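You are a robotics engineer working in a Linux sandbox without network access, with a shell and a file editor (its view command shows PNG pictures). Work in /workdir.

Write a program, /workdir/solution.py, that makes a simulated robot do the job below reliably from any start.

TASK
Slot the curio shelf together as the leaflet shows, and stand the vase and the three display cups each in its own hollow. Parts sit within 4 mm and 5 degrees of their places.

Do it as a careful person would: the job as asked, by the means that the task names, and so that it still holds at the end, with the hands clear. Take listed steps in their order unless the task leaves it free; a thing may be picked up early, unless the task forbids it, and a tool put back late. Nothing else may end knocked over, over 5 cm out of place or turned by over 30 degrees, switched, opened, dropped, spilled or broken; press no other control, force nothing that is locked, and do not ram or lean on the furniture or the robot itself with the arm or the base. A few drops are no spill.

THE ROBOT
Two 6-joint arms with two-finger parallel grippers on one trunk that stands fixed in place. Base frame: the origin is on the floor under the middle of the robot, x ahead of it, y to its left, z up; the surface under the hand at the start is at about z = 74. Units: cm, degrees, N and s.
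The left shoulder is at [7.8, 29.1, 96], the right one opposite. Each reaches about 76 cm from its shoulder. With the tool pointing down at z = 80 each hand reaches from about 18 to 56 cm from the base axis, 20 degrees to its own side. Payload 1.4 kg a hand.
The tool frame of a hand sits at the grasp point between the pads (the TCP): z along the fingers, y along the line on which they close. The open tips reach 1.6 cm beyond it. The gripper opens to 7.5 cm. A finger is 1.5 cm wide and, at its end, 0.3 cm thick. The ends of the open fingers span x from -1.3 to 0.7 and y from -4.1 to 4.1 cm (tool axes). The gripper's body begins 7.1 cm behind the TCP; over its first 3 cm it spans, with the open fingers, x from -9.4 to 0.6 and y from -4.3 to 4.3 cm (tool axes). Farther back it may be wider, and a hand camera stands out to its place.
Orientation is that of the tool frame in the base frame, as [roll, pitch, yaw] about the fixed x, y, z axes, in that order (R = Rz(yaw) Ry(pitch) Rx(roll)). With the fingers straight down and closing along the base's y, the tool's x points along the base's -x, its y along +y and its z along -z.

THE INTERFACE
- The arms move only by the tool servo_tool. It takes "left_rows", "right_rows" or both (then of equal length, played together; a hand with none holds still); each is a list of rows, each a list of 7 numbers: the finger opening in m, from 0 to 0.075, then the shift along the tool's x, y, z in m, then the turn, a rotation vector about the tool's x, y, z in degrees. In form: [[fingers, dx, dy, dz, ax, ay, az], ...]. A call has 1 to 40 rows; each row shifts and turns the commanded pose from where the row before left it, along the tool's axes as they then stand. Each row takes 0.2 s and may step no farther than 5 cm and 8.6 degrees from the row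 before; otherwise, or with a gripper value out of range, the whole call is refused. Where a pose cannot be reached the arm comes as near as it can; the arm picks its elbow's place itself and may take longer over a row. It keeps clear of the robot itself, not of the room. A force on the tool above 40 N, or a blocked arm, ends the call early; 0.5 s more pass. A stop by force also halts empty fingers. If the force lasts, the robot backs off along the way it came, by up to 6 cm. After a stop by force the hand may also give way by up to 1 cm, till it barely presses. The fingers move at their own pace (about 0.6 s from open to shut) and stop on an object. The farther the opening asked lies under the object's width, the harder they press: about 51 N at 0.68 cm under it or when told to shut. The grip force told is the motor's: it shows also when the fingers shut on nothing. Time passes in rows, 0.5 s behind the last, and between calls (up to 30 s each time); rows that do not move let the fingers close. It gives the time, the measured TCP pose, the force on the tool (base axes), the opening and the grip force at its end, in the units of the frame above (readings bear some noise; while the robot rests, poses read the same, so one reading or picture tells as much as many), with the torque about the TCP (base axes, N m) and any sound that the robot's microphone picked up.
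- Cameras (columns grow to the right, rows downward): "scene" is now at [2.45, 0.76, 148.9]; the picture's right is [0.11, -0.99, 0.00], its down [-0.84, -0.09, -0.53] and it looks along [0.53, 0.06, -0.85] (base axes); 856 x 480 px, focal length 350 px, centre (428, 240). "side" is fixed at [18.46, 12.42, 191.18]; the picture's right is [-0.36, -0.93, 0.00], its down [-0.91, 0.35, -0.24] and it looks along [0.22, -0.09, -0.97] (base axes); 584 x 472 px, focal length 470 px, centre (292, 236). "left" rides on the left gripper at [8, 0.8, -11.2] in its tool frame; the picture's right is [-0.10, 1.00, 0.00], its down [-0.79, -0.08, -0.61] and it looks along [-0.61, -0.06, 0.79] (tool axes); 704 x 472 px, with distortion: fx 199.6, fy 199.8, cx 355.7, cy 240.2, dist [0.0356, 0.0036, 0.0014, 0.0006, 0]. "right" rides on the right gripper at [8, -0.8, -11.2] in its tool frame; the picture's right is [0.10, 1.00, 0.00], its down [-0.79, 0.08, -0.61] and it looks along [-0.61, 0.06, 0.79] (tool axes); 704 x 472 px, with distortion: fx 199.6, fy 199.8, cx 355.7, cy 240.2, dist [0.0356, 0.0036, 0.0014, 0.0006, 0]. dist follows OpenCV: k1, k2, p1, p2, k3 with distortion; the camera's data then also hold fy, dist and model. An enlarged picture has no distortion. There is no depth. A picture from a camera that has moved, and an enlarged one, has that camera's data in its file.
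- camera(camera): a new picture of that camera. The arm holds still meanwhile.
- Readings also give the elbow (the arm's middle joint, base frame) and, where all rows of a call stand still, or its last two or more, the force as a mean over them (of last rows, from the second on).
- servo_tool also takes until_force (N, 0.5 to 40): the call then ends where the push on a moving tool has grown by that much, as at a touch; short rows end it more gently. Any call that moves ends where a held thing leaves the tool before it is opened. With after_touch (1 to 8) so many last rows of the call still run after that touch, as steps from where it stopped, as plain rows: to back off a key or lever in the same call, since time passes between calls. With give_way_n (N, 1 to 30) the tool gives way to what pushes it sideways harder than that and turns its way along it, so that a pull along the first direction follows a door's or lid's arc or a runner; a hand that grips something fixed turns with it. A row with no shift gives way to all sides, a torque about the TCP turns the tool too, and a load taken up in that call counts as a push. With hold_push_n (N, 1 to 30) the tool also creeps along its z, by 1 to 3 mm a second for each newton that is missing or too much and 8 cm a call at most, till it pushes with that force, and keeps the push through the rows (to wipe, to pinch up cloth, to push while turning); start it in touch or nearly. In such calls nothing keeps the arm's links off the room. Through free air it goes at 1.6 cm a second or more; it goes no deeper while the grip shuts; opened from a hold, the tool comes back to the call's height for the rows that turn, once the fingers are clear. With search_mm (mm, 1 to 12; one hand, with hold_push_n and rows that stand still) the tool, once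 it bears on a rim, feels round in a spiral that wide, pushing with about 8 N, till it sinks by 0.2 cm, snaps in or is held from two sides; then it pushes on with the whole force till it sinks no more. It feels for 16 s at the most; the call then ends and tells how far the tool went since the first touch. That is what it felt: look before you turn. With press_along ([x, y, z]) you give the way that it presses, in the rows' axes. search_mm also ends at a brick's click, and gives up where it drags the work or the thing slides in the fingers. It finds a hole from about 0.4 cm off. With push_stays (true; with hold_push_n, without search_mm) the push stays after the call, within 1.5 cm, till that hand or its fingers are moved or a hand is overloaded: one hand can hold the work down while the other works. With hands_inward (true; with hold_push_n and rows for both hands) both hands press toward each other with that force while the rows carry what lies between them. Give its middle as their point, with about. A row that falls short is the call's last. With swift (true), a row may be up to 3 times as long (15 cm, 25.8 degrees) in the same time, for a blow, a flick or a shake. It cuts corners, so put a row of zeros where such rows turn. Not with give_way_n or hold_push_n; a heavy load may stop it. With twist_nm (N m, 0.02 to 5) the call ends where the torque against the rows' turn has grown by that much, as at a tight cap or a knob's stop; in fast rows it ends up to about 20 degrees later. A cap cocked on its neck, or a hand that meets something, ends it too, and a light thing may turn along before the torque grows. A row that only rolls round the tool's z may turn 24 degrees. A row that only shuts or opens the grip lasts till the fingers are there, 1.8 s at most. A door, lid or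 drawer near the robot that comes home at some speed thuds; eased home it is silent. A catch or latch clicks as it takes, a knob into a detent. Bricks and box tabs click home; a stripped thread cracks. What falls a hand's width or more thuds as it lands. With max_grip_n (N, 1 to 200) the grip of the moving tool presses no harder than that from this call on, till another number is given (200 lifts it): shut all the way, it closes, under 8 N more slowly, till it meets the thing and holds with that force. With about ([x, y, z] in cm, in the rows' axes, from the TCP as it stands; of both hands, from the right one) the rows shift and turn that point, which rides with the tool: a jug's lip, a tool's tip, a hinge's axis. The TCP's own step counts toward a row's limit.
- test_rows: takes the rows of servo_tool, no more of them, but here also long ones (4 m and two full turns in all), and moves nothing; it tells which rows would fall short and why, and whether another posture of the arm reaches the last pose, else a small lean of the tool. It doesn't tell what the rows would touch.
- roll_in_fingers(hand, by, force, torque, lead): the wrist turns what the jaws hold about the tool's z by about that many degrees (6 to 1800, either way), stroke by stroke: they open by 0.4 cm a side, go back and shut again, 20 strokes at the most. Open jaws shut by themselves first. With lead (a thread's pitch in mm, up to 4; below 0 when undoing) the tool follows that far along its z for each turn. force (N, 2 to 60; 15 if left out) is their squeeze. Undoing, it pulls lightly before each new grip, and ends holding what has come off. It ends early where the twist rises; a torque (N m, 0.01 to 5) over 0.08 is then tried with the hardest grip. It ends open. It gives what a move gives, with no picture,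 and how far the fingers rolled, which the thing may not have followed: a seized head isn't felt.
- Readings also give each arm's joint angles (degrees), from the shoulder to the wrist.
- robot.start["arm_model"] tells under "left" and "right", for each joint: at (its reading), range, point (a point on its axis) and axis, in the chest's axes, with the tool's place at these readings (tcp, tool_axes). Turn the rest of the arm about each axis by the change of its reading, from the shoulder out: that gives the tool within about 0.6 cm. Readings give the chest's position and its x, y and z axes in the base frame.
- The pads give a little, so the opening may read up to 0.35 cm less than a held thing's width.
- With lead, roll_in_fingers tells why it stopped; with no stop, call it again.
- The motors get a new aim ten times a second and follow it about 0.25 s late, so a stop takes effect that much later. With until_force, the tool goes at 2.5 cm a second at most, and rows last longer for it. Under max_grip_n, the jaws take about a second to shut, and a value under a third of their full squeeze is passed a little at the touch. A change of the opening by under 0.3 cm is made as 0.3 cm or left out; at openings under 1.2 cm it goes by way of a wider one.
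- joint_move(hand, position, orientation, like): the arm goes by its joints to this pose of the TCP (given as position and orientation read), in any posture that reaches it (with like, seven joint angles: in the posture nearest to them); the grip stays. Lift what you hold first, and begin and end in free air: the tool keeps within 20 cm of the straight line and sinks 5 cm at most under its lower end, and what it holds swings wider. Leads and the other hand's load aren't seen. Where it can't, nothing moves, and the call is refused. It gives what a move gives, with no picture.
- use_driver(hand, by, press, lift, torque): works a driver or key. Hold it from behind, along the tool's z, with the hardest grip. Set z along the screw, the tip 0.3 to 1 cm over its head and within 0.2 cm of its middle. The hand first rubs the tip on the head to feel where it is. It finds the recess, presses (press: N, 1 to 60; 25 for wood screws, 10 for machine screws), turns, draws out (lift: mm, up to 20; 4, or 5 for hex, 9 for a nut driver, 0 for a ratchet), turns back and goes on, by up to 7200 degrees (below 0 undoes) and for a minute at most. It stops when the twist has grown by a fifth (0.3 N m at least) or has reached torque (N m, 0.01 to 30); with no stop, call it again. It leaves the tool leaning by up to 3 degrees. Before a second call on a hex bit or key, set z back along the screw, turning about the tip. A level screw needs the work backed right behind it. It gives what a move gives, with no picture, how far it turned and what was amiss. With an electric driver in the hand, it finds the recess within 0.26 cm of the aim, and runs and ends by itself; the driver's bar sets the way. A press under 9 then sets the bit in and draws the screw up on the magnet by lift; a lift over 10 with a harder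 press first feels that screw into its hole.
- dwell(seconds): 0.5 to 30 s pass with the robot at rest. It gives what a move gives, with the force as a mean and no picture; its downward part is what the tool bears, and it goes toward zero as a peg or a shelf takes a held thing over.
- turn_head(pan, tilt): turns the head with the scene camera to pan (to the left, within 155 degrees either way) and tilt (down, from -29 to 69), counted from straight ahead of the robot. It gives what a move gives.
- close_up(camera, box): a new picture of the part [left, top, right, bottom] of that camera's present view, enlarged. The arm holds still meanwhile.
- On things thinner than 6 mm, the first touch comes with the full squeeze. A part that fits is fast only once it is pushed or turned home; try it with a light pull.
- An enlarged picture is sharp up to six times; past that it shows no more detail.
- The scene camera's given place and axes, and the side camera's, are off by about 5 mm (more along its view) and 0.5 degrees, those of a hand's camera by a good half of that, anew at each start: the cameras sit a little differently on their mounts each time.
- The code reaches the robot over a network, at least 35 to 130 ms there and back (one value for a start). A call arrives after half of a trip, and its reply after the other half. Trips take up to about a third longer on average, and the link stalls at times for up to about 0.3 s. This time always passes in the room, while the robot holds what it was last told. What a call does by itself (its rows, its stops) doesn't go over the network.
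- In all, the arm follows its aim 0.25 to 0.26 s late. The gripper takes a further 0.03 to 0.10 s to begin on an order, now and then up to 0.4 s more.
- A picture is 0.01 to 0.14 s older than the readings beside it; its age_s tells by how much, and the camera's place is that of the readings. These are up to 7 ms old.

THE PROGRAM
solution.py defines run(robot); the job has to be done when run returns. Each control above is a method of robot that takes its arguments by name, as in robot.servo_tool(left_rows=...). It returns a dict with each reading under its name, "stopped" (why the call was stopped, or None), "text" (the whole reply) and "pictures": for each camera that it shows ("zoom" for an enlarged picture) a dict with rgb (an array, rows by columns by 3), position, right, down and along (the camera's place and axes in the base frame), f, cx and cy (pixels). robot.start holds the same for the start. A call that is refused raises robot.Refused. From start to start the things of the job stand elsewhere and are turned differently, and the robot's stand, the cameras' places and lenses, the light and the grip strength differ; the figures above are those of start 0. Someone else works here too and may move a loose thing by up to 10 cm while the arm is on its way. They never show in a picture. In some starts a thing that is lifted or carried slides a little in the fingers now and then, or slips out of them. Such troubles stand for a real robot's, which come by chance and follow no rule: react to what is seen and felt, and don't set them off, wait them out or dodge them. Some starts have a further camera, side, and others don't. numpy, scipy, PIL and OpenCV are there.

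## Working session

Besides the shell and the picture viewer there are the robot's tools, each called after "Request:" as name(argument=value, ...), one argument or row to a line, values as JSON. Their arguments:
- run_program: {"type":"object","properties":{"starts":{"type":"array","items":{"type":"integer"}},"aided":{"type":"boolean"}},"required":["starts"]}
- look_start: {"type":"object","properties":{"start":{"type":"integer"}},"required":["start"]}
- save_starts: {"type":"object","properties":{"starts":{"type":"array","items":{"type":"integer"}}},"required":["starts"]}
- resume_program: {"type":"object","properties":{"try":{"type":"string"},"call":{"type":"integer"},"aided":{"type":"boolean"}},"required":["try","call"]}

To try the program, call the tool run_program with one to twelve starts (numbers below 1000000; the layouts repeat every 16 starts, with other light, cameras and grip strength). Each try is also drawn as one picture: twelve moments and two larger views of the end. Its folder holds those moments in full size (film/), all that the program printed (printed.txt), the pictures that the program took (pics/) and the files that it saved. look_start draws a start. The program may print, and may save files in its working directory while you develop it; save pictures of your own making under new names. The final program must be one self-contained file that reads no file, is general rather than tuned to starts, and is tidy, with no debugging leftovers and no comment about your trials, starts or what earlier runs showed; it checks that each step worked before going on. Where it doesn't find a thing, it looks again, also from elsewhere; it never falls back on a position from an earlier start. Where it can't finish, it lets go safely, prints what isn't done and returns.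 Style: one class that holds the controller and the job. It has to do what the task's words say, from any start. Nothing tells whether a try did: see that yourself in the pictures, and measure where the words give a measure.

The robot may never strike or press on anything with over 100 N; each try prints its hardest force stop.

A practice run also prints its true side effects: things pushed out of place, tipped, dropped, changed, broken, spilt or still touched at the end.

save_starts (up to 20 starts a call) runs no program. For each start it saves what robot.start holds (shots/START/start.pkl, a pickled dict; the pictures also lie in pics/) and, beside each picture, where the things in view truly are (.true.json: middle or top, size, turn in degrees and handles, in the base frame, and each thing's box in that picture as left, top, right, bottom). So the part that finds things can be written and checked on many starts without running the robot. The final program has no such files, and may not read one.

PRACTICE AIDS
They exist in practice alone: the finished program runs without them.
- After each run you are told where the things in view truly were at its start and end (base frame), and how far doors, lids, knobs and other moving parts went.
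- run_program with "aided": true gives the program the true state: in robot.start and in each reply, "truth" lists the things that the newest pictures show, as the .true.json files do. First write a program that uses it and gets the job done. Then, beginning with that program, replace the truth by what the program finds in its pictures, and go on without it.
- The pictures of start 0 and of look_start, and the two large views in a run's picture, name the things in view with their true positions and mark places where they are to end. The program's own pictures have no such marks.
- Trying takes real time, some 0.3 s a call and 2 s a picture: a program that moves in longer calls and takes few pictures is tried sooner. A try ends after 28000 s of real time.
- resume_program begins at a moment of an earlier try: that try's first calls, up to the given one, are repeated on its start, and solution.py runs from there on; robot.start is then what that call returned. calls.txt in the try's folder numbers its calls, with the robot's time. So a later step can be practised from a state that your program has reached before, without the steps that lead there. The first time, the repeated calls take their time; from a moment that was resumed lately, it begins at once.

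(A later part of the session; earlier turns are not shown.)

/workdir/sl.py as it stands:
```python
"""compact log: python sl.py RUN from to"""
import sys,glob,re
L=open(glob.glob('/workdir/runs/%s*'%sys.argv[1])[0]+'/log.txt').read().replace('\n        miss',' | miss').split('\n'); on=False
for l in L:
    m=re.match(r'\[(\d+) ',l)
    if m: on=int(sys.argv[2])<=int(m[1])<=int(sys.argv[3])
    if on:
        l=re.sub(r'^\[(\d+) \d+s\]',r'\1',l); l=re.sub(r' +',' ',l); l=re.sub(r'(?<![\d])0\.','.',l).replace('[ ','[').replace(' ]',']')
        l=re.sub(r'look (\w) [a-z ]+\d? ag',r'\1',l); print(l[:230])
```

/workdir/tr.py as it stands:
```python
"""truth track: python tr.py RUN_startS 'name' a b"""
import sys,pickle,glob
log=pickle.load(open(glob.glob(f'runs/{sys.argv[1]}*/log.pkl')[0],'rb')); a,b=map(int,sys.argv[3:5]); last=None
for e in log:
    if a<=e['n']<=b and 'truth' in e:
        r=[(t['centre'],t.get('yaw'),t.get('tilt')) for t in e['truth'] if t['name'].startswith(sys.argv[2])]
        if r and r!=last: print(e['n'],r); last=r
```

Request:
run_program(
  starts=[52,57,60,62,59,49,56,61],
  aided=true,
)

```text
start 52: the program ran to its end; ended at 656 s after 331 calls; force stops 0; side effects: cs vase is still touched; picture: runs/022_start52/film.png
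truly, at the start (base frame, cm): shelf plinth middle [60.1, 18.4, 75.3], turned 92.0 degrees; short upright middle [43.8, -10.4, 79.0], turned -83.0 degrees; short upright middle [44.5, -16.4, 79.0], turned -83.0 degrees; short upright middle [45.1, -22.3, 79.0], turned -83.0 degrees; short upright middle [53.3, -9.3, 79.0], turned -83.0 degrees; short upright middle [54.0, -15.3, 79.0], turned -83.0 degrees; tall upright middle [54.7, -21.3, 82.6], turned -83.0 degrees; medium shelf board middle [38.5, 28.9, 74.6], turned -91.0 degrees; display cup middle [35.3, 46.6, 75.5], turned 167.0 degrees; long shelf board middle [48.0, 20.8, 74.6], turned -97.0 degrees; display cup middle [53.2, 51.9, 75.5], turned 99.0 degrees; short shelf board middle [42.3, 1.6, 74.6], turned 166.0 degrees; display cup middle [51.5, 43.9, 75.5], turned 75.0 degrees; bud vase middle [81.2, 45.4, 78.8], turned 18.0 degrees; notched bearer middle [51.5, -47.2, 75.0], turned 0.0 degrees; drip pan middle [51.5, -36.5, 75.1], turned 0.0 degrees
truly, at the end (base frame, cm): shelf plinth middle [60.1, 18.4, 75.3], turned 92.0 degrees; short upright middle [60.6, 4.9, 79.6], turned -88.0 degrees; short upright middle [44.4, -16.4, 79.0], turned -83.0 degrees; short upright middle [45.1, -22.3, 79.0], turned -83.0 degrees; short upright middle [60.0, 18.9, 79.6], turned -88.0 degrees; short upright middle [53.9, -15.2, 79.0], turned -83.0 degrees; tall upright middle [59.6, 31.9, 83.2], turned -88.0 degrees; medium shelf board middle [60.3, 11.9, 83.2], turned 92.0 degrees; display cup middle [60.5, 8.7, 85.0], turned 55.0 degrees; long shelf board middle [47.3, 20.6, 74.6], turned -96.0 degrees; display cup middle [53.2, 51.9, 75.5], turned 99.0 degrees; short shelf board middle [42.3, 1.6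, 74.6], turned 166.0 degrees; display cup middle [51.5, 43.9, 75.5], turned 75.0 degrees; bud vase middle [42.2, 29.8, 120.3], turned 17.0 degrees
Setback: there is no free spot for the vase.
[331 655s] SURVEY 1s missing [] built 5 off {}
Not in place: vase, short upright, long board, yellow cup, short upright, short upright, short board, red cup
[331 655s] END real 966s

start 57: the program ran to its end; ended at 1382 s after 666 calls; force stops 0; side effects: none; picture: runs/022_start57/film.png
truly, at the start (base frame, cm): shelf plinth middle [62.6, 2.3, 75.3], turned -87.0 degrees; short upright middle [38.5, -26.4, 79.0], turned -93.0 degrees; short upright middle [38.1, -32.4, 79.0], turned -93.0 degrees; short upright middle [37.8, -38.4, 79.0], turned -93.0 degrees; short upright middle [48.0, -26.9, 79.0], turned -93.0 degrees; short upright middle [47.7, -32.9, 79.0], turned -93.0 degrees; tall upright middle [47.4, -38.9, 82.6], turned -93.0 degrees; medium shelf board middle [39.6, 10.1, 74.6], turned -90.0 degrees; display cup middle [61.1, 29.0, 75.5], turned -64.0 degrees; long shelf board middle [49.5, -2.4, 74.6], turned -78.0 degrees; display cup middle [69.0, 23.7, 75.5], turned 85.0 degrees; short shelf board middle [37.2, -12.1, 74.6], turned -79.0 degrees; display cup middle [72.2, 32.2, 75.5], turned 121.0 degrees; bud vase middle [45.6, 31.3, 78.8], turned -1.0 degrees; slotted block middle [42.9, -32.7, 75.0], turned -93.0 degrees; drip pan middle [51.5, -51.5, 75.1], turned 0.0 degrees
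truly, at the end (base frame, cm): shelf plinth middle [62.6, 2.3, 75.3], turned -87.0 degrees; short upright middle [61.8, 15.7, 79.6], turned -87.0 degrees; short upright middle [62.2, 7.7, 86.8], turned -87.0 degrees; short upright middle [63.0, -6.6, 94.0], turned -87.0 degrees; short upright middle [62.6, 1.8, 79.6], turned -87.0 degrees; short upright middle [62.4, 3.4, 94.0], turned -87.0 degrees; tall upright middle [63.3, -11.2, 83.2], turned -87.0 degrees; medium shelf board middle [62.2, 8.7, 83.2], turned -87.0 degrees; display cup middle [61.9, 12.0, 85.0], turned -125.0 degrees; long shelf board middle [62.7, -1.8, 90.4], turned -86.0 degrees; display cup middle [62.6, -1.6, 92.2], turned 82.0 degrees; short shelf board middle [62.7, -1.6, 97.6], turned -86.0 degrees; display cup middle [62.6, -1.6, 99.4], turned 75.0 degrees; bud vase middle [63.0, -4.8, 81.0], turned -68.0 degrees
        miss 0.08 above [-0.02 -0.02] lean 0.2  at [-0.06  0.06]
[661 1376s]   placed real 1969s robot 1688s
[666 1382s] SURVEY 1s missing [] built 13 off {}
[666 1382s] END real 1975s

start 60: the program ran to its end; ended at 1003 s after 498 calls; force stops 0; side effects: none; picture: runs/022_start60/film.png
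truly, at the start (base frame, cm): shelf plinth middle [49.4, 7.3, 75.3], turned 93.0 degrees; short upright middle [39.8, -17.5, 79.0], turned -74.0 degrees; short upright middle [41.4, -23.3, 79.0], turned -74.0 degrees; short upright middle [43.1, -29.0, 79.0], turned -74.0 degrees; short upright middle [49.1, -14.9, 79.0], turned -74.0 degrees; short upright middle [50.7, -20.7, 79.0], turned -74.0 degrees; tall upright middle [52.3, -26.5, 82.6], turned -74.0 degrees; medium shelf board middle [22.3, 10.0, 74.6], turned -106.0 degrees; display cup middle [42.0, 29.8, 75.5], turned -32.0 degrees; long shelf board middle [36.0, 3.5, 74.6], turned -91.0 degrees; display cup middle [29.8, 41.4, 75.5], turned -80.0 degrees; short shelf board middle [20.1, -9.2, 74.6], turned -103.0 degrees; display cup middle [48.2, 44.0, 75.5], turned -143.0 degrees; bud vase middle [51.3, 34.1, 78.8], turned 152.0 degrees; drip pan middle [36.5, -46.5, 75.1], turned 0.0 degrees; notched bearer middle [36.5, -57.2, 75.0], turned 0.0 degrees
truly, at the end (base frame, cm): shelf plinth middle [49.4, 7.3, 75.3], turned 93.0 degrees; short upright middle [48.9, 16.0, 94.0], turned -86.0 degrees; short upright middle [49.7, 1.7, 86.8], turned -86.0 degrees; short upright middle [49.4, 7.8, 79.6], turned -87.0 degrees; short upright middle [50.2, -6.2, 79.6], turned -87.0 degrees; short upright middle [49.5, 6.0, 94.0], turned -87.0 degrees; tall upright middle [48.6, 20.7, 83.2], turned -87.0 degrees; medium shelf board middle [49.7, 0.7, 83.2], turned 93.0 degrees; display cup middle [49.9, -2.6, 85.0], turned -39.0 degrees; long shelf board middle [49.2, 11.2, 90.4], turned 94.0 degrees; display cup middle [49.2, 11.1, 92.2], turned 175.0 degrees; short shelf board middle [20.1, -9.2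, 74.6], turned -103.0 degrees; display cup middle [48.2, 44.0, 75.5], turned -143.0 degrees; bud vase middle [48.9, 14.3, 81.0], turned 167.0 degrees
Setback: the right arm stopped: out of reach.
[498 1003s] SURVEY 1s missing [] built 11 off {}
Not in place: short board, red cup
[498 1003s] END real 1295s

start 62: the program ran to its end; ended at 1098 s after 536 calls; force stops 0; side effects: none; picture: runs/022_start62/film.png
truly, at the start (base frame, cm): shelf plinth middle [50.2, 11.7, 75.3], turned 104.0 degrees; short upright middle [47.8, -10.8, 79.0], turned -96.0 degrees; short upright middle [47.2, -16.8, 79.0], turned -96.0 degrees; short upright middle [46.6, -22.7, 79.0], turned -96.0 degrees; short upright middle [57.3, -11.7, 79.0], turned -96.0 degrees; short upright middle [56.7, -17.7, 79.0], turned -96.0 degrees; tall upright middle [56.2, -23.7, 82.6], turned -96.0 degrees; medium shelf board middle [26.0, 24.9, 74.6], turned -89.0 degrees; display cup middle [25.9, 54.2, 75.5], turned -167.0 degrees; long shelf board middle [48.5, 38.5, 74.6], turned -162.0 degrees; display cup middle [40.3, 50.7, 75.5], turned 106.0 degrees; short shelf board middle [32.7, -1.0, 74.6], turned 57.0 degrees; display cup middle [56.3, 52.3, 75.5], turned 93.0 degrees; bud vase middle [31.0, 40.8, 78.8], turned 22.0 degrees; drip pan middle [41.5, -36.5, 75.1], turned 0.0 degrees; notched bearer middle [41.5, -47.2, 75.0], turned 0.0 degrees
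truly, at the end (base frame, cm): shelf plinth middle [50.2, 11.7, 75.3], turned 104.0 degrees; short upright middle [53.5, -1.4, 79.6], turned -76.0 degrees; short upright middle [51.6, 6.4, 86.8], turned -76.0 degrees; short upright middle [48.1, 20.2, 94.0], turned -76.0 degrees; short upright middle [50.1, 12.2, 79.6], turned -76.0 degrees; short upright middle [50.5, 10.5, 94.0], turned -76.0 degrees; tall upright middle [47.0, 24.8, 83.2], turned -76.0 degrees; medium shelf board middle [51.8, 5.4, 83.2], turned 104.0 degrees; display cup middle [52.6, 2.1, 85.0], turned 78.0 degrees; long shelf board middle [49.3, 15.6, 90.4], turned 104.0 degrees; display cup middle [49.3, 15.4, 92.2], turned 10.0 degrees; short shelf board middle [49.3, 15.4, 97.6], turned -76.0 degrees; display cup middle [49.4, 15.4, 99.4], turned 21.0 degrees; bud vase middle [48.4, 18.5, 81.0], turned -94.0 degrees
        miss 0.04 above [0. 0.] lean 0.3  at [-0.04 -0.  ]
[531 1093s]   placed real 1509s robot 1298s
[536 1098s] SURVEY 1s missing [] built 13 off {}
[536 1098s] END real 1515s

start 59: the program ran to its end; ended at 1094 s after 543 calls; force stops 0; side effects: none; picture: runs/022_start59/film.png
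truly, at the start (base frame, cm): shelf plinth middle [53.0, 14.0, 75.3], turned -90.0 degrees; short upright middle [53.1, -11.1, 79.0], turned -94.0 degrees; short upright middle [52.6, -17.1, 79.0], turned -94.0 degrees; short upright middle [52.2, -23.1, 79.0], turned -94.0 degrees; short upright middle [62.7, -11.9, 79.0], turned -94.0 degrees; short upright middle [62.2, -17.8, 79.0], turned -94.0 degrees; tall upright middle [61.8, -23.8, 82.6], turned -94.0 degrees; medium shelf board middle [33.0, 17.1, 74.6], turned -101.0 degrees; display cup middle [42.2, 24.3, 75.5], turned -83.0 degrees; long shelf board middle [64.0, 12.0, 74.6], turned 90.0 degrees; display cup middle [35.7, 51.8, 75.5], turned -35.0 degrees; short shelf board middle [32.8, -5.3, 74.6], turned -76.0 degrees; display cup middle [48.4, 39.4, 75.5], turned 125.0 degrees; bud vase middle [62.4, 43.3, 78.8], turned 124.0 degrees; notched bearer middle [46.5, -47.2, 75.0], turned 0.0 degrees; notched bearer middle [46.5, -51.5, 75.0], turned 0.0 degrees
truly, at the end (base frame, cm): shelf plinth middle [53.0, 14.0, 75.3], turned -90.0 degrees; short upright middle [53.0, 27.5, 79.6], turned -90.0 degrees; short upright middle [53.0, 13.5, 79.6], turned -90.0 degrees; short upright middle [52.9, 15.1, 94.0], turned -90.0 degrees; short upright middle [52.9, 19.5, 86.8], turned -90.0 degrees; short upright middle [52.9, 5.2, 94.0], turned -90.0 degrees; tall upright middle [53.0, 0.5, 83.2], turned -90.0 degrees; medium shelf board middle [52.9, 20.5, 83.2], turned -90.0 degrees; display cup middle [52.8, 23.8, 85.0], turned -94.0 degrees; long shelf board middle [52.9, 10.0, 90.4], turned -90.0 degrees; display cup middle [52.8, 10.1, 92.2], turned -145.0 degrees; short shelf board middle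 [52.9, 10.1, 97.6], turned -90.0 degrees; display cup middle [52.8, 10.2, 99.4], turned 135.0 degrees; bud vase middle [53.0, 7.0, 81.0], turned 76.0 degrees
        miss 0.06 above [-0.01 -0.01] lean 0.2  at [-0.05  0.01]
[538 1089s]   placed real 1500s robot 1279s
[543 1094s] SURVEY 1s missing [] built 13 off {}
[543 1094s] END real 1506s

start 49: the program ran to its end; ended at 1145 s after 561 calls; force stops 0; side effects: none; picture: runs/022_start49/film.png
truly, at the start (base frame, cm): shelf plinth middle [56.6, 3.7, 75.3], turned -99.0 degrees; short upright middle [35.7, -18.7, 79.0], turned -91.0 degrees; short upright middle [35.6, -24.7, 79.0], turned -91.0 degrees; short upright middle [35.6, -30.7, 79.0], turned -91.0 degrees; short upright middle [45.3, -18.8, 79.0], turned -91.0 degrees; short upright middle [45.2, -24.8, 79.0], turned -91.0 degrees; tall upright middle [45.2, -30.8, 82.6], turned -91.0 degrees; medium shelf board middle [31.1, 14.6, 74.6], turned -93.0 degrees; display cup middle [31.3, 37.8, 75.5], turned 71.0 degrees; long shelf board middle [40.7, 6.9, 74.6], turned -92.0 degrees; display cup middle [41.1, 35.1, 75.5], turned 78.0 degrees; short shelf board middle [32.5, -6.6, 74.6], turned -89.0 degrees; display cup middle [59.4, 34.4, 75.5], turned -121.0 degrees; bud vase middle [49.6, 30.0, 78.8], turned 106.0 degrees; slotted block middle [40.4, -24.8, 75.0], turned -91.0 degrees
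truly, at the end (base frame, cm): shelf plinth middle [56.6, 3.7, 75.3], turned -99.0 degrees; short upright middle [55.2, -5.0, 94.0], turned -99.0 degrees; short upright middle [56.7, 4.9, 94.0], turned -99.0 degrees; short upright middle [57.4, 9.1, 86.8], turned -99.0 degrees; short upright middle [58.7, 17.0, 79.6], turned -99.0 degrees; short upright middle [56.5, 3.2, 79.6], turned -99.0 degrees; tall upright middle [54.4, -9.6, 83.2], turned -99.0 degrees; medium shelf board middle [57.6, 10.1, 83.2], turned -99.0 degrees; display cup middle [58.1, 13.3, 85.0], turned -27.0 degrees; long shelf board middle [55.9, -0.3, 90.4], turned -99.0 degrees; display cup middle [56.0, -0.1, 92.2], turned -5.0 degrees; short shelf board middle [55.9, -0.1, 97.6], turned -99.0 degrees; display cup middle [56.0, -0.1, 99.4], turned -154.0 degrees; bud vase middle [55.6, -3.3, 81.0], turned 107.0 degrees
        miss 0.05 above [0.02 0.02] lean 0.2  at [-0.05  0.02]
[556 1139s]   placed real 1643s robot 1406s
[561 1145s] SURVEY 1s missing [] built 13 off {}
[561 1145s] END real 1649s

start 56: the program ran to its end; ended at 1144 s after 555 calls; force stops 0; side effects: none; picture: runs/022_start56/film.png
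truly, at the start (base frame, cm): shelf plinth middle [55.1, 14.4, 75.3], turned -99.0 degrees; short upright middle [34.8, -11.9, 79.0], turned -76.0 degrees; short upright middle [36.3, -17.7, 79.0], turned -76.0 degrees; short upright middle [37.8, -23.5, 79.0], turned -76.0 degrees; short upright middle [44.1, -9.5, 79.0], turned -76.0 degrees; short upright middle [45.6, -15.3, 79.0], turned -76.0 degrees; tall upright middle [47.1, -21.1, 82.6], turned -76.0 degrees; medium shelf board middle [32.0, 27.6, 74.6], turned 83.0 degrees; display cup middle [33.7, 51.8, 75.5], turned 29.0 degrees; long shelf board middle [41.3, 21.6, 74.6], turned -92.0 degrees; display cup middle [57.1, 41.8, 75.5], turned 175.0 degrees; short shelf board middle [33.0, 9.0, 74.6], turned -92.0 degrees; display cup middle [60.6, 54.3, 75.5], turned 47.0 degrees; bud vase middle [41.9, 51.0, 78.8], turned -19.0 degrees; slotted block middle [41.0, -16.5, 75.0], turned -76.0 degrees; drip pan middle [46.5, -36.5, 75.1], turned 0.0 degrees
truly, at the end (base frame, cm): shelf plinth middle [55.1, 14.4, 75.3], turned -99.0 degrees; short upright middle [57.2, 27.7, 79.6], turned -99.0 degrees; short upright middle [53.8, 5.7, 94.0], turned -99.0 degrees; short upright middle [55.3, 15.5, 94.0], turned -99.0 degrees; short upright middle [55.0, 13.9, 79.6], turned -99.0 degrees; short upright middle [56.0, 19.8, 86.8], turned -99.0 degrees; tall upright middle [53.0, 1.0, 83.2], turned -99.0 degrees; medium shelf board middle [56.1, 20.8, 83.2], turned -99.0 degrees; display cup middle [56.6, 24.0, 85.0], turned -51.0 degrees; long shelf board middle [54.5, 10.4, 90.4], turned -99.0 degrees; display cup middle [54.5, 10.5, 92.2], turned 133.0 degrees; short shelf board middle [54.6,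 10.6, 97.6], turned -99.0 degrees; display cup middle [54.5, 10.6, 99.4], turned -32.0 degrees; bud vase middle [54.0, 7.6, 81.0], turned -76.0 degrees
        miss 0.06 above [-0.02 -0.02] lean 0.0  at [-0.06 -0.02]
[550 1139s]   placed real 1539s robot 1309s
[555 1144s] SURVEY 1s missing [] built 13 off {}
[555 1144s] END real 1545s

start 61: the program ran to its end; ended at 1102 s after 543 calls; force stops 0; side effects: none; picture: runs/022_start61/film.png
truly, at the start (base frame, cm): shelf plinth middle [59.8, 11.2, 75.3], turned -91.0 degrees; short upright middle [42.1, -12.1, 79.0], turned -84.0 degrees; short upright middle [42.7, -18.1, 79.0], turned -84.0 degrees; short upright middle [43.4, -24.0, 79.0], turned -84.0 degrees; short upright middle [51.6, -11.1, 79.0], turned -84.0 degrees; short upright middle [52.3, -17.1, 79.0], turned -84.0 degrees; tall upright middle [52.9, -23.0, 82.6], turned -84.0 degrees; medium shelf board middle [35.8, 25.6, 74.6], turned -94.0 degrees; display cup middle [49.8, 28.2, 75.5], turned -87.0 degrees; long shelf board middle [47.1, 11.4, 74.6], turned -94.0 degrees; display cup middle [63.9, 47.4, 75.5], turned 11.0 degrees; short shelf board middle [37.3, 6.6, 74.6], turned -100.0 degrees; display cup middle [62.9, 36.6, 75.5], turned -169.0 degrees; bud vase middle [48.1, 48.1, 78.8], turned -41.0 degrees; notched bearer middle [51.5, -47.2, 75.0], turned 0.0 degrees; notched bearer middle [51.5, -51.5, 75.0], turned 0.0 degrees
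truly, at the end (base frame, cm): shelf plinth middle [59.8, 11.2, 75.3], turned -91.0 degrees; short upright middle [60.0, 24.8, 79.6], turned -91.0 degrees; short upright middle [59.9, 16.7, 86.8], turned -91.0 degrees; short upright middle [59.8, 12.4, 94.0], turned -91.0 degrees; short upright middle [59.8, 10.8, 79.6], turned -91.0 degrees; short upright middle [59.6, 2.4, 94.0], turned -91.0 degrees; tall upright middle [59.6, -2.3, 83.2], turned -91.0 degrees; medium shelf board middle [59.9, 17.8, 83.2], turned -91.0 degrees; display cup middle [60.0, 21.0, 85.0], turned -81.0 degrees; long shelf board middle [59.7, 7.2, 90.4], turned -91.0 degrees; display cup middle [59.8, 7.4, 92.2], turned -39.0 degrees; short shelf board middle [59.8, 7.4, 97.6], turned 89.0 degrees; display cup middle [59.7, 7.4, 99.4], turned 157.0 degrees; bud vase middle [59.6, 4.3, 81.0], turned -73.0 degrees
        miss 0.04 above [-0. -0.] lean 0.0  at [-0.04 -0.02]
[538 1096s]   placed real 1596s robot 1371s
[543 1101s] SURVEY 1s missing [] built 13 off {}
[543 1101s] END real 1602s
```

```bash
cd /workdir; sed -i "s/look |miss \\\\d|width/look |miss \\\\d|press 3 in|width/" ev2.py; python ev2.py 022 | cut -c1-1300; python ins.py 022 | grep -v "h[-.0-9]*,[-.0-9]*@[-.,0-9]*\( e[-.,0-9]*\)\?|h[-.0-9]*,[-.0-9]*@[-.,0-9]*|p3i|h-\?\.[012][0-9],-\?\.[012][0-9]@[-.,0-9]*|h[-.,0-9]*@[-.,0-9]*$"
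```

```text
== 49 64(PR u2) press 3 RIM; 69 NOT IN; 112(PR tall upR) press 3 RIM; 168(PR medium board) press 6 in; 352(TL yellow cup) ** call 353 display cup at [42 34.7 75.5] 74.0 nearest known [41.1 35.1 75.5]; 467(PL u5) press 3 RIM
== 52 30(PL u5) press 3 RIM; 34 press 6 in; 169(PR medium board) press 3 RIM; 238(PL vase) press 2 RIM; 238 ** call 239 long shelf board at [47.3 20.9 74.6] -96.0 nearest known [48 20.8 74.6]; 242 press 3 RIM; 247 NOT IN; 247 Setback: there is no free spot for the vase.; 253 S built 5; 253 Setback: there is no free spot for the vase.; 259 S built 5; 259 Setback: there is no free spot for the vase.; 265 S built 5; 265 Setback: there is no free spot for the vase.; 271 S built 5; 271 Setback: there is no free spot for the vase.; 277 S built 5; 277 Setback: there is no free spot for the vase.; 283 S built 5; 283 Setback: there is no free spot for the vase.; 289 S built 5; 289 Setback: there is no free spot for the vase.; 295 S built 5; 295 Setback: there is no free spot for the vase.; 301 S built 5; 301 Setback: there is no free spot for the vase.; 307 S built 5; 307 Setback: there is no free spot for the vase.; 313 S built 5; 313 Setback: there is no free spot for the vase.; 319 S built 5; 319 Setback: there is no free spot for the vase.; 325 S built 5; 325 Setback: there is no free spot for the vase.; 331 S built 5; 331 Not in place: vase, short upright, long board, yellow cup, short upright, short upright, short board, red cup
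== 56 14(TL u4) Setback: the u4 isnt where it was.; 154(PR medium board) press 3 RIM; 231(TL u2) Setback: the u2 isnt where it was.; 238 S built 6; 244(TL u2) ** call 245 uat [45.8 -15.9 79 ] -77.0 nearest known [45.6 -15.3 79 ]; 304(PR long board) press 3 RIM; 476(TR short board) PLACE right short board on None; 494 S built 11
== 57 89(PR u4) press 3 RIM; 240(TR u2) Setback: the u2 isnt where it was.; 247 S built 6; 291(PL u3) press 3 RIM; 372(PL yellow cup) press 2 RIM; 376 press 3 RIM; 415(PR u2) NOT IN; 433(PR u2) press 3 RIM; 437 press 6 RIM; 441 press 10 RIM; 449 Setback: the u2 doesnt sit right.; 456 S built 9; 479(PL u2) press 3 RIM; 548(TL short board) ** call 549 short shelf board at [43.1 -10.7 74.6] -85.0 nearest known [37.2 -12.1 74.6]; 550 Setback: the short board isnt where it was.; 557 S built 11; 591(PR short board) press 3 RIM; 615(TL red cup) PLACE left red cup on None; 634 S built 12; 642(TR red cup) ** call 643 display cup at [38.2 0 75.5] 122.0 nearest known [37.7 0.1 76 ]
== 59 118(TL long board) PLACE left long board on None; 142 S built 3; 254(PL u4) press 3 RIM; 269(TL long board) ** call 270 long shelf board at [38.7 8.7 74.6] 93.0 nearest known [42 3.6 75.1]; 273 Setback: the long board isnt where it was.; 280 S built 7; 315(PR long board) press 3 RIM; 336(TL yellow cup) ** call 337 display cup at [36.5 51.8 75.5] -35.0 nearest known [35.7 51.8 75.5]; 370(TR u1) ** call 371 slotted block at [56.8 -17.3 75 ] -94.0 nearest known [57.4 -17.5 75 ]; 382(PR u1) press 3 RIM; 387 NOT IN; 402(PR u1) press 3 RIM; 407 NOT IN; 503(PR short board) press 3 RIM
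== 60 98(PR tall upR) press 3 RIM; 120(TR medium board) PLACE right medium board on None; 139 S built 3; 257(PR u3) press 3 RIM; 261 press 6 in; 311(PR long board) press 3 RIM; 425(TR short board) !! call 426 ["stopped in row 26 (right hand): the arm was blocked (arm near the robots body); the commanded pose is now the measured one"] [0.2, -9.5, 0.0, 75.5, 51.1, 89.5, 0.0] [65.7, 46.0, 0.0, 79.6, 73.4, 97.4, -10.4]; 425 Setback: the right arm stopped: stopped in row 26 (right hand): the arm was blocked (arm near the robots body); the commanded pose is now the measured one.; 434 S built 11; 434(TR short board) !! call 435 ["right hand out of reach, approached as far as the arm can: row 25 (row 25: the arm would meet the robots body; short by 0.6 cm and 2.0 degrees)"] [0.2, -9.5, 0.0, 75.6, 51.1, 89.5, 0.0] [67.4, 49.4, 0.0, 76.7, 75.7, ; 434 !! call 436 ["right hand out of reach, approached as far as the arm can: row 1 (row 1: the arm would meet the robots body; short by 0.9 cm and 2.0 degrees)"] [0.2, -9.5, 0.0, 75.6, 51.1, 89.5, 0.0] [67.3, 49.8, 0.0, 76.7, 75.9, 10; 434 Setback: the right arm stopped: out of reach.; 443 S built 11; 445(TR short board) !! call 446 ["right hand out of reach, approached as far as the arm can: row 7 (row 7: the arm would meet the robots body; short
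== 61 152(PR medium board) press 3 RIM; 157 NOT IN; 235(PL vase) press 2 RIM; 269(PL u3) press 3 RIM
== 62 94(PR tall upR) press 3 RIM; 117(TR medium board) PLACE right medium board on None; 135 S built 3; 142(TL medium board) ** call 143 medium shelf board at [34 -17.1 74.6] -121.0 nearest known [33.7 -16.8 75.1]; 272(PR u3) press 3 RIM; 311(PL long board) press 6 in; 373(PR u4) press 3 RIM; 377 press 6 RIM; 381 press 10 RIM; 386 NOT IN; 398(PR u4) press 3 RIM; 403 NOT IN; 409(PR u4) ** call 410 long shelf board at [49.4 15.7 90.4] 104.0 nearest known [48.9 15.9 90.7]; 494(PR short board) press 3 RIM
49 52 r short upright FAIL h1.85,1.86@-.06,-.01 e-.09,-.05,.06|h1.49,1.46@.11,.16|p3R|h1.48,1.41@-.21,.61
49 103 r tall upright OK h1.89,1.89@-.02,-.01 e-.06,.07,-.01|h1.19,1.21@.01,.03|p3R|h.09,.12@-.13,-.06|h-.00,.01@-.05,-.01
49 155 r medium board OK h2.02,1.98@-.11,-.02 e-.03,.07,.01|h1.14,1.18@-.02,.04|p3R|h.34,.04@-.23,-.17|p6i|h.05,.08@-.10,-.08|h.02,.00@-.04,-.03
49 457 l short upright OK h1.83,1.83@-.09,-.00 e.09,.14,.01|h1.07,1.28@-.44,.04|p3R|h-.12,.20@-.61,.14|h.01,.01@-.00,-.01
52 21 l short upright OK h1.74,1.72@-.13,.08 e-.14,.01,.03|h1.27,1.23@-.03,-.06|p3R|h.54,.47@.09,-.15|p6i|h.09,.03@.12,-.13|h.00,.00@-.00,-.03
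52 159 r medium board OK h1.88,1.95@-.12,-.04 e-.03,-.01,.02|h1.32,1.30@-.09,-.00|p3R|h.09,.25@-.08,-.38|h.01,.01@-.01,-.01
52 223 l vase FAIL h.73,.73@-.36,-.27 e.08,-.21,.03
56 145 r medium board OK h1.86,1.84@-.14,-.04 e-.01,-.03,.06|h1.21,1.30@-.11,.03|p3R|h.17,.09@-.13,-.18|h-.01,.02@-.01,-.02
56 295 r long board OK h1.99,1.88@-.10,.06 e-.02,-.01,.03|h1.19,1.31@-.09,.06|p3R|h.28,.07@-.27,-.13|h.03,-.02@-.04,-.07
57 74 r short upright OK h2.05,2.04@-.04,-.00 e-.10,-.12,-.06|h1.21,1.22@-.08,-.00|p3R|h.07,.07@-.24,.08|h.00,.00@-.02,.04
57 155 r medium board OK h2.00,2.06@-.12,.06 e-.04,.12,.04|h1.21,1.40@-.06,.11|p3R|h.30,.13@-.14,-.39|h.01,.03@.04,.00
57 276 l short upright OK h1.98,1.96@-.03,.03 e-.02,-.14,-.12|h1.20,1.15@.10,-.03|p3R|h.05,.07@-.44,.06|h-.01,-.01@.01,.02
57 329 r long board OK h2.00,2.00@-.07,.04 e.02,.05,-.00|h1.25,1.34@-.12,.10|p3R|h.25,-.04@-.21,-.06|h.02,-.02@-.02,-.05
57 360 l yellow cup OK h.97,.97@-.10,.08 e.03,.10,.04|h.23,.23@-.07,-.01|p2R|h.30,.30@-.11,-.62|p3R|h.01,.01@.04,-.24|h-.06,-.06@.23,-.21
57 398 r short upright FAIL h2.97,2.95@.41,.17 e-.09,.02,.04|h1.46,1.47@-.50,-.28|h1.25,1.26@-.06,.01|h1.17,1.13@.06,.05|p3R|h1.38,1.37@-.64,.17
57 415 r short upright FAIL h2.49,2.49@-.17,-.12 e-.09,-.30,-.12|h1.15,1.13@-.21,-.05|p3R|h1.28,1.24@.20,.05|p6R|h1.24,1.20@-.06,.01|p10R|h-.17,.03@-.62,-.09|h-.25,.05@-.83,.01
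57 467 l short upright OK h2.18,2.16@-.12,.08 e-.05,.04,-.04|h1.16,1.11@-.04,.02|p3R|h-.01,.11@-.29,-.02|h.01,.01@-.01,.01
57 523 l short upright OK h1.98,1.99@-.05,.11 e.09,.04,-.02|h1.24,1.27@-.08,.01|p3R|h.00,.22@-.26,-.05|h.01,.01@-.03,-.02
57 582 r short board OK h1.93,1.94@-.08,.08 e-.08,.24,.03|h1.23,1.32@-.08,.06|p3R|h.16,-.01@-.08,-.04|h.02,-.02@-.04,-.03
59 242 l short upright OK h1.98,1.97@-.19,-.13 e.02,-.26,-.13|h1.16,1.12@-.25,-.06|p3R|h-.09,.02@-.54,.08|h-.01,-.01@.00,.03
59 305 r long board OK h1.94,1.95@-.17,-.09 e.07,.03,-.05|h1.18,1.36@-.10,.06|p3R|h.07,.02@-.14,-.16|h-.00,-.03@-.03,-.06
59 372 r short upright FAIL h3.71,3.69@-.23,-.18 e-.06,.15,-.02|h1.27,1.30@-.03,.00|h1.21,1.25@-.04,.07|p3R|h1.37,1.43@-.83,.04
59 387 r short upright FAIL h1.99,1.99@-.10,.03 e-.02,.03,-.03|h1.19,1.18@-.05,-.04|p3R|h1.28,1.37@-.90,.28
59 491 r short board OK h1.83,1.82@-.17,.05 e-.04,.20,-.08|h1.28,1.35@-.06,-.00|p3R|h.15,.01@.03,-.06|h.00,-.01@.00,-.05
60 83 r tall upright OK h1.92,1.92@-.03,-.16 e.33,-.22,.12|h1.27,1.30@.12,.25|p3R|h.05,.12@.24,.15|h.02,.01@-.00,.01
60 239 r short upright OK h1.96,1.95@-.23,-.04 e.09,.12,.08|h1.31,1.32@-.10,.10|p3R|h.50,.46@-.27,.03|p6i|h.07,.07@-.18,.06|h-.02,-.01@-.02,.03
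60 301 r long board OK h2.11,1.94@-.04,-.05 e.06,-.01,-.08|h1.25,1.05@-.09,.01|p3R|h-.07,.09@-.07,-.37|h-.01,-.02@-.02,-.00
60 365 r short upright OK h2.40,2.40@-.20,-.02 e.11,.08,-.00|h1.21,1.23@-.09,.08|p3R|h.20,.01@-.35,-.03|h-.01,-.01@-.03,-.01
61 143 r medium board FAIL h1.99,1.99@-.08,-.05 e-.04,.10,-.11|h1.31,1.44@-.10,.05|p3R|h1.42,1.40@-.48,.35
61 220 l vase OK h.78,.78@.01,-.04 e.06,.03,-.02|h.28,.28@.11,-.10|p2R|h.06,.06@-.17,.08|h-.01,-.01@-.07,.03
61 257 l short upright OK h1.88,1.82@-.04,-.12 e-.00,-.04,-.06|h1.21,1.12@.10,-.07|p3R|h.09,.08@-.06,.09|h.01,.01@-.10,.04
61 308 r long board OK h1.94,2.09@-.20,.00 e.10,.02,.02|h1.20,1.28@-.24,.04|p3R|h.10,.09@-.23,.03|h.02,-.01@-.03,-.05
61 426 r short upright OK h2.46,2.41@-.02,.04 e.08,-.15,-.07|h1.23,1.18@-.12,-.02|p3R|h-.03,.09@-.50,-.05|h.00,.00@-.03,-.02
62 85 r tall upright OK h2.13,2.13@-.05,-.03 e.09,.18,.03|h1.26,1.27@-.18,-.10|p3R|h.14,.11@-.44,-.10|h.02,.02@-.01,.01
62 254 r short upright OK h2.14,2.09@-.11,-.15 e.06,.07,.13|h1.15,1.11@-.09,.07|p3R|h.14,.09@-.06,.07|h.02,.01@-.04,.05
62 294 l long board OK h2.29,2.26@.02,-.03 e.04,-.18,-.12|h1.16,1.16@.04,-.01|p3R|h.46,-.02@-.12,.02|p6i|h.01,-.07@-.02,.03|h-.00,-.03@-.06,.04
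62 364 r short upright FAIL h1.87,1.85@-.12,-.07 e.04,.15,-.06|h1.26,1.26@-.08,.05|p3R|h1.21,1.27@.13,.06|p6R|h1.17,1.28@.21,.03|p10R|h1.12,1.28@.03,-.05
62 386 r short upright FAIL h2.13,2.15@-.01,.05 e-.02,.31,-.07|h1.21,1.25@-.07,.06|p3R|h1.36,1.41@-.34,.49
62 484 r short board OK h1.96,1.94@-.06,-.05 e.06,.10,-.05|h1.17,1.09@-.02,-.08|p3R|h.00,.04@-.01,-.05|h-.01,-.03@-.01,-.04
{'upright': 'direct 0, worked in 37, failed 7, looks/try 7.0', 'tall': 'direct 0, worked in 8, failed 0, looks/try 6.4', 'board': 'direct 0, worked in 21, failed 1, looks/try 6.3', 'cup': 'direct 20, worked in 1, failed 0, looks/try 4.7', 'vase': 'direct 6, worked in 1, failed 1, looks/try 5.2'}
```

```bash
cd /workdir; python sl.py 022_start62 364 410 | cut -c1-200;  python tr.py 022_start62 "short upright" 370 390 | cut -c1-400; python sl.py 022_start57 428 457 | cut -c1-200
```

```text
364 r .71/.82 hand [-.13 .13 -.08] .1° part [.03 -.02 -.09] 3.7°
364 PLACE right short upright 4 on plinth
367 r .70/.79 hand [-.03 -.13 -.07] 1.0° part [. -. -.] .2° err [-.01 .08 -.11] yaw 2.6 | miss .43 above [4.39 4.42] lean .6 at [-.24 -.34]
370 r .72/.78 hand [.03 .04 .05] .6° part [-. -. .] .1° err [.04 .15 -.06] yaw 2.4 | miss .15 above [1.87 1.85] lean .4 at [-.12 -.07]
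373 r .70/.79 hand [. -.02 -.04] .2° part [.01 . -.01] .3° err [.04 .13 -.06] yaw 2.5 | miss .11 above [1.26 1.26] lean .1 at [-.08 .05]
373 press 3 RIM
377 r .71/.79 hand [-.17 .16 -.1] .1° part [-. -. .01] .2° err [.03 .24 -.08] yaw 2.7 | miss .15 above [1.21 1.27] lean 1.4 at [.13 .06]
377 press 6 RIM
381 r .70/.80 hand [-.03 -.02 -.07] .1° part [. . -.] .2° err [.01 .23 -.09] yaw 2.8 | miss .22 above [1.17 1.28] lean 2.3 at [.21 .03]
381 press 10 RIM
385 r .84/.78 hand [-.1 -.02 .05] .3° part [-.02 .02 .02] .6° err [.04 .25 -.12] yaw 2.5 | miss .10 above [1.12 1.28] lean 3.2 at [.03 -.05]
386 NOT IN real 1101s robot 944s
386 PLACE right short upright 4 on plinth
389 r .67/.77 hand [.19 -.21 .09] .1° part [.01 -. -.01] .3° err [-.03 .31 -.14] yaw 1.9 | miss .58 above [2.81 2.72] lean 1.9 at [-.15 -.56]
392 r .77/.80 hand [.01 . -.03] .1° part [.02 . -.01] .4° err [-.01 .27 -.1] yaw 2.0 | miss .19 above [2.12 2.1] lean .5 at [-.18 -.06]
395 r .71/.78 hand [-.03 .01 -.04] .0° part [-. -. .] .1° err [-.02 .31 -.07] yaw 1.8 | miss .06 above [2.13 2.15] lean .4 at [-.01 .05]
398 r .70/.77 hand [.02 -. .09] .1° part [. . .] .2° err [-.03 .29 -.09] yaw 1.9 | miss .10 above [1.21 1.25] lean .6 at [-.07 .06]
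398 press 3 RIM
402 r .75/.77 hand [-.15 .18 -.1] .3° part [.01 . -.01] .4° err [.02 .37 -.13] yaw 2.1 | miss .60 above [1.36 1.41] lean .9 at [-.34 .49]
403 NOT IN real 1161s robot 997s
403 PLACE right short upright 4 on plinth
406 r .70/.79 hand [.03 -.1 .04] .1° part [-.09 -. .08] 2.5° err [.06 .27 -.1] yaw 1.5 | miss .42 above [3.67 3.77] lean 1.9 at [. -.41]
409 r .79/.81 hand [.03 -.06 .11] .3° part [.01 . -.01] .4° err [-.04 .31 -.07] yaw 2.2 | miss .18 above [2.54 2.54] lean .3 at [-.12 -.13]
 ** call 410 long shelf board at [49.4 15.7 90.4] 104.0 nearest known [48.9 15.9 90.7]
370 [([53.4, -1.4, 79.6], -76.0, 0), ([51.4, 6.4, 86.8], -76.0, 0), ([46.6, -22.7, 79.0], -96.0, 0), ([50.1, 12.2, 79.6], -76.0, 0), ([50.6, 10.5, 95.9], -79.0, 3)]
373 [([53.4, -1.4, 79.6], -76.0, 0), ([51.4, 6.4, 86.8], -76.0, 0), ([46.6, -22.7, 79.0], -96.0, 0), ([50.1, 12.2, 79.6], -76.0, 0), ([50.6, 10.6, 95.3], -79.0, 3)]
377 [([53.4, -1.4, 79.6], -76.0, 0), ([51.4, 6.4, 86.8], -76.0, 0), ([46.6, -22.7, 79.0], -96.0, 0), ([50.1, 12.2, 79.6], -76.0, 0), ([50.8, 10.7, 95.3], -80.0, 4)]
381 [([53.4, -1.4, 79.6], -76.0, 0), ([51.5, 6.4, 86.8], -76.0, 0), ([46.6, -22.7, 79.0], -96.0, 0), ([50.1, 12.2, 79.6], -76.0, 0), ([50.8, 10.7, 95.3], -80.0, 5)]
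385 [([53.4, -1.4, 79.6], -76.0, 0), ([51.6, 6.4, 86.8], -76.0, 0), ([46.6, -22.7, 79.0], -96.0, 0), ([50.1, 12.2, 79.6], -76.0, 0), ([50.6, 10.6, 95.3], -80.0, 5)]
389 [([53.4, -1.4, 79.6], -76.0, 0), ([51.6, 6.4, 86.8], -76.0, 0), ([46.6, -22.7, 79.0], -96.0, 0), ([50.1, 12.2, 79.6], -76.0, 0), ([50.8, 10.2, 96.9], -78.0, 1)]
430 r .80/.81 hand [-.01 -.05 .06] .1° part [-. . .] .2° err [-.09 -.3 -.12] yaw .1 | miss .21 above [2.49 2.49] lean .1 at [-.17 -.12]
433 r .75/.78 hand [-.07 -.05 .05] .1° part [. . -.01] .1° err [-.02 -.42 -.14] yaw .1 | miss .21 above [1.15 1.13] lean .9 at [-.21 -.05]
433 press 3 RIM
437 r .72/.79 hand [.09 -.02 .01] .0° part [. -. -.] .1° err [-.05 -.32 -.05] yaw -.1 | miss .21 above [1.28 1.24] lean .8 at [.2 .05]
437 press 6 RIM
441 r .81/.80 hand [-.04 .08 .01] .0° part [.01 -. -.01] .2° err [-.04 -.35 -.08] yaw .0 | miss .06 above [1.24 1.2] lean .7 at [-.06 .01]
441 press 10 RIM
445 r .79/.78 hand [.13 -.11 -.05] .1° part [.05 -.02 -.11] 2.9° err [.01 -.3 -.09] yaw -1.2 | miss .63 above [-.17 .03] lean 3.8 at [-.62 -.09]
449 r .80/.75 hand [.11 -.11 -.04] .2° part [-.08 -.43 -.12] 5.5° err [-.14 -.38 -.14] yaw .4 | miss .84 above [-.25 .05] lean 5.4 at [-.83 .01]
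Setback: the short upright 2 doesn't sit right.
456 SURVEY 1s missing [] built 9 off {}
456 TAKE left short upright 2 w 1.2 at [-. -.49 1.92] q [34. 41. 73. 7. 126. 22.]
```

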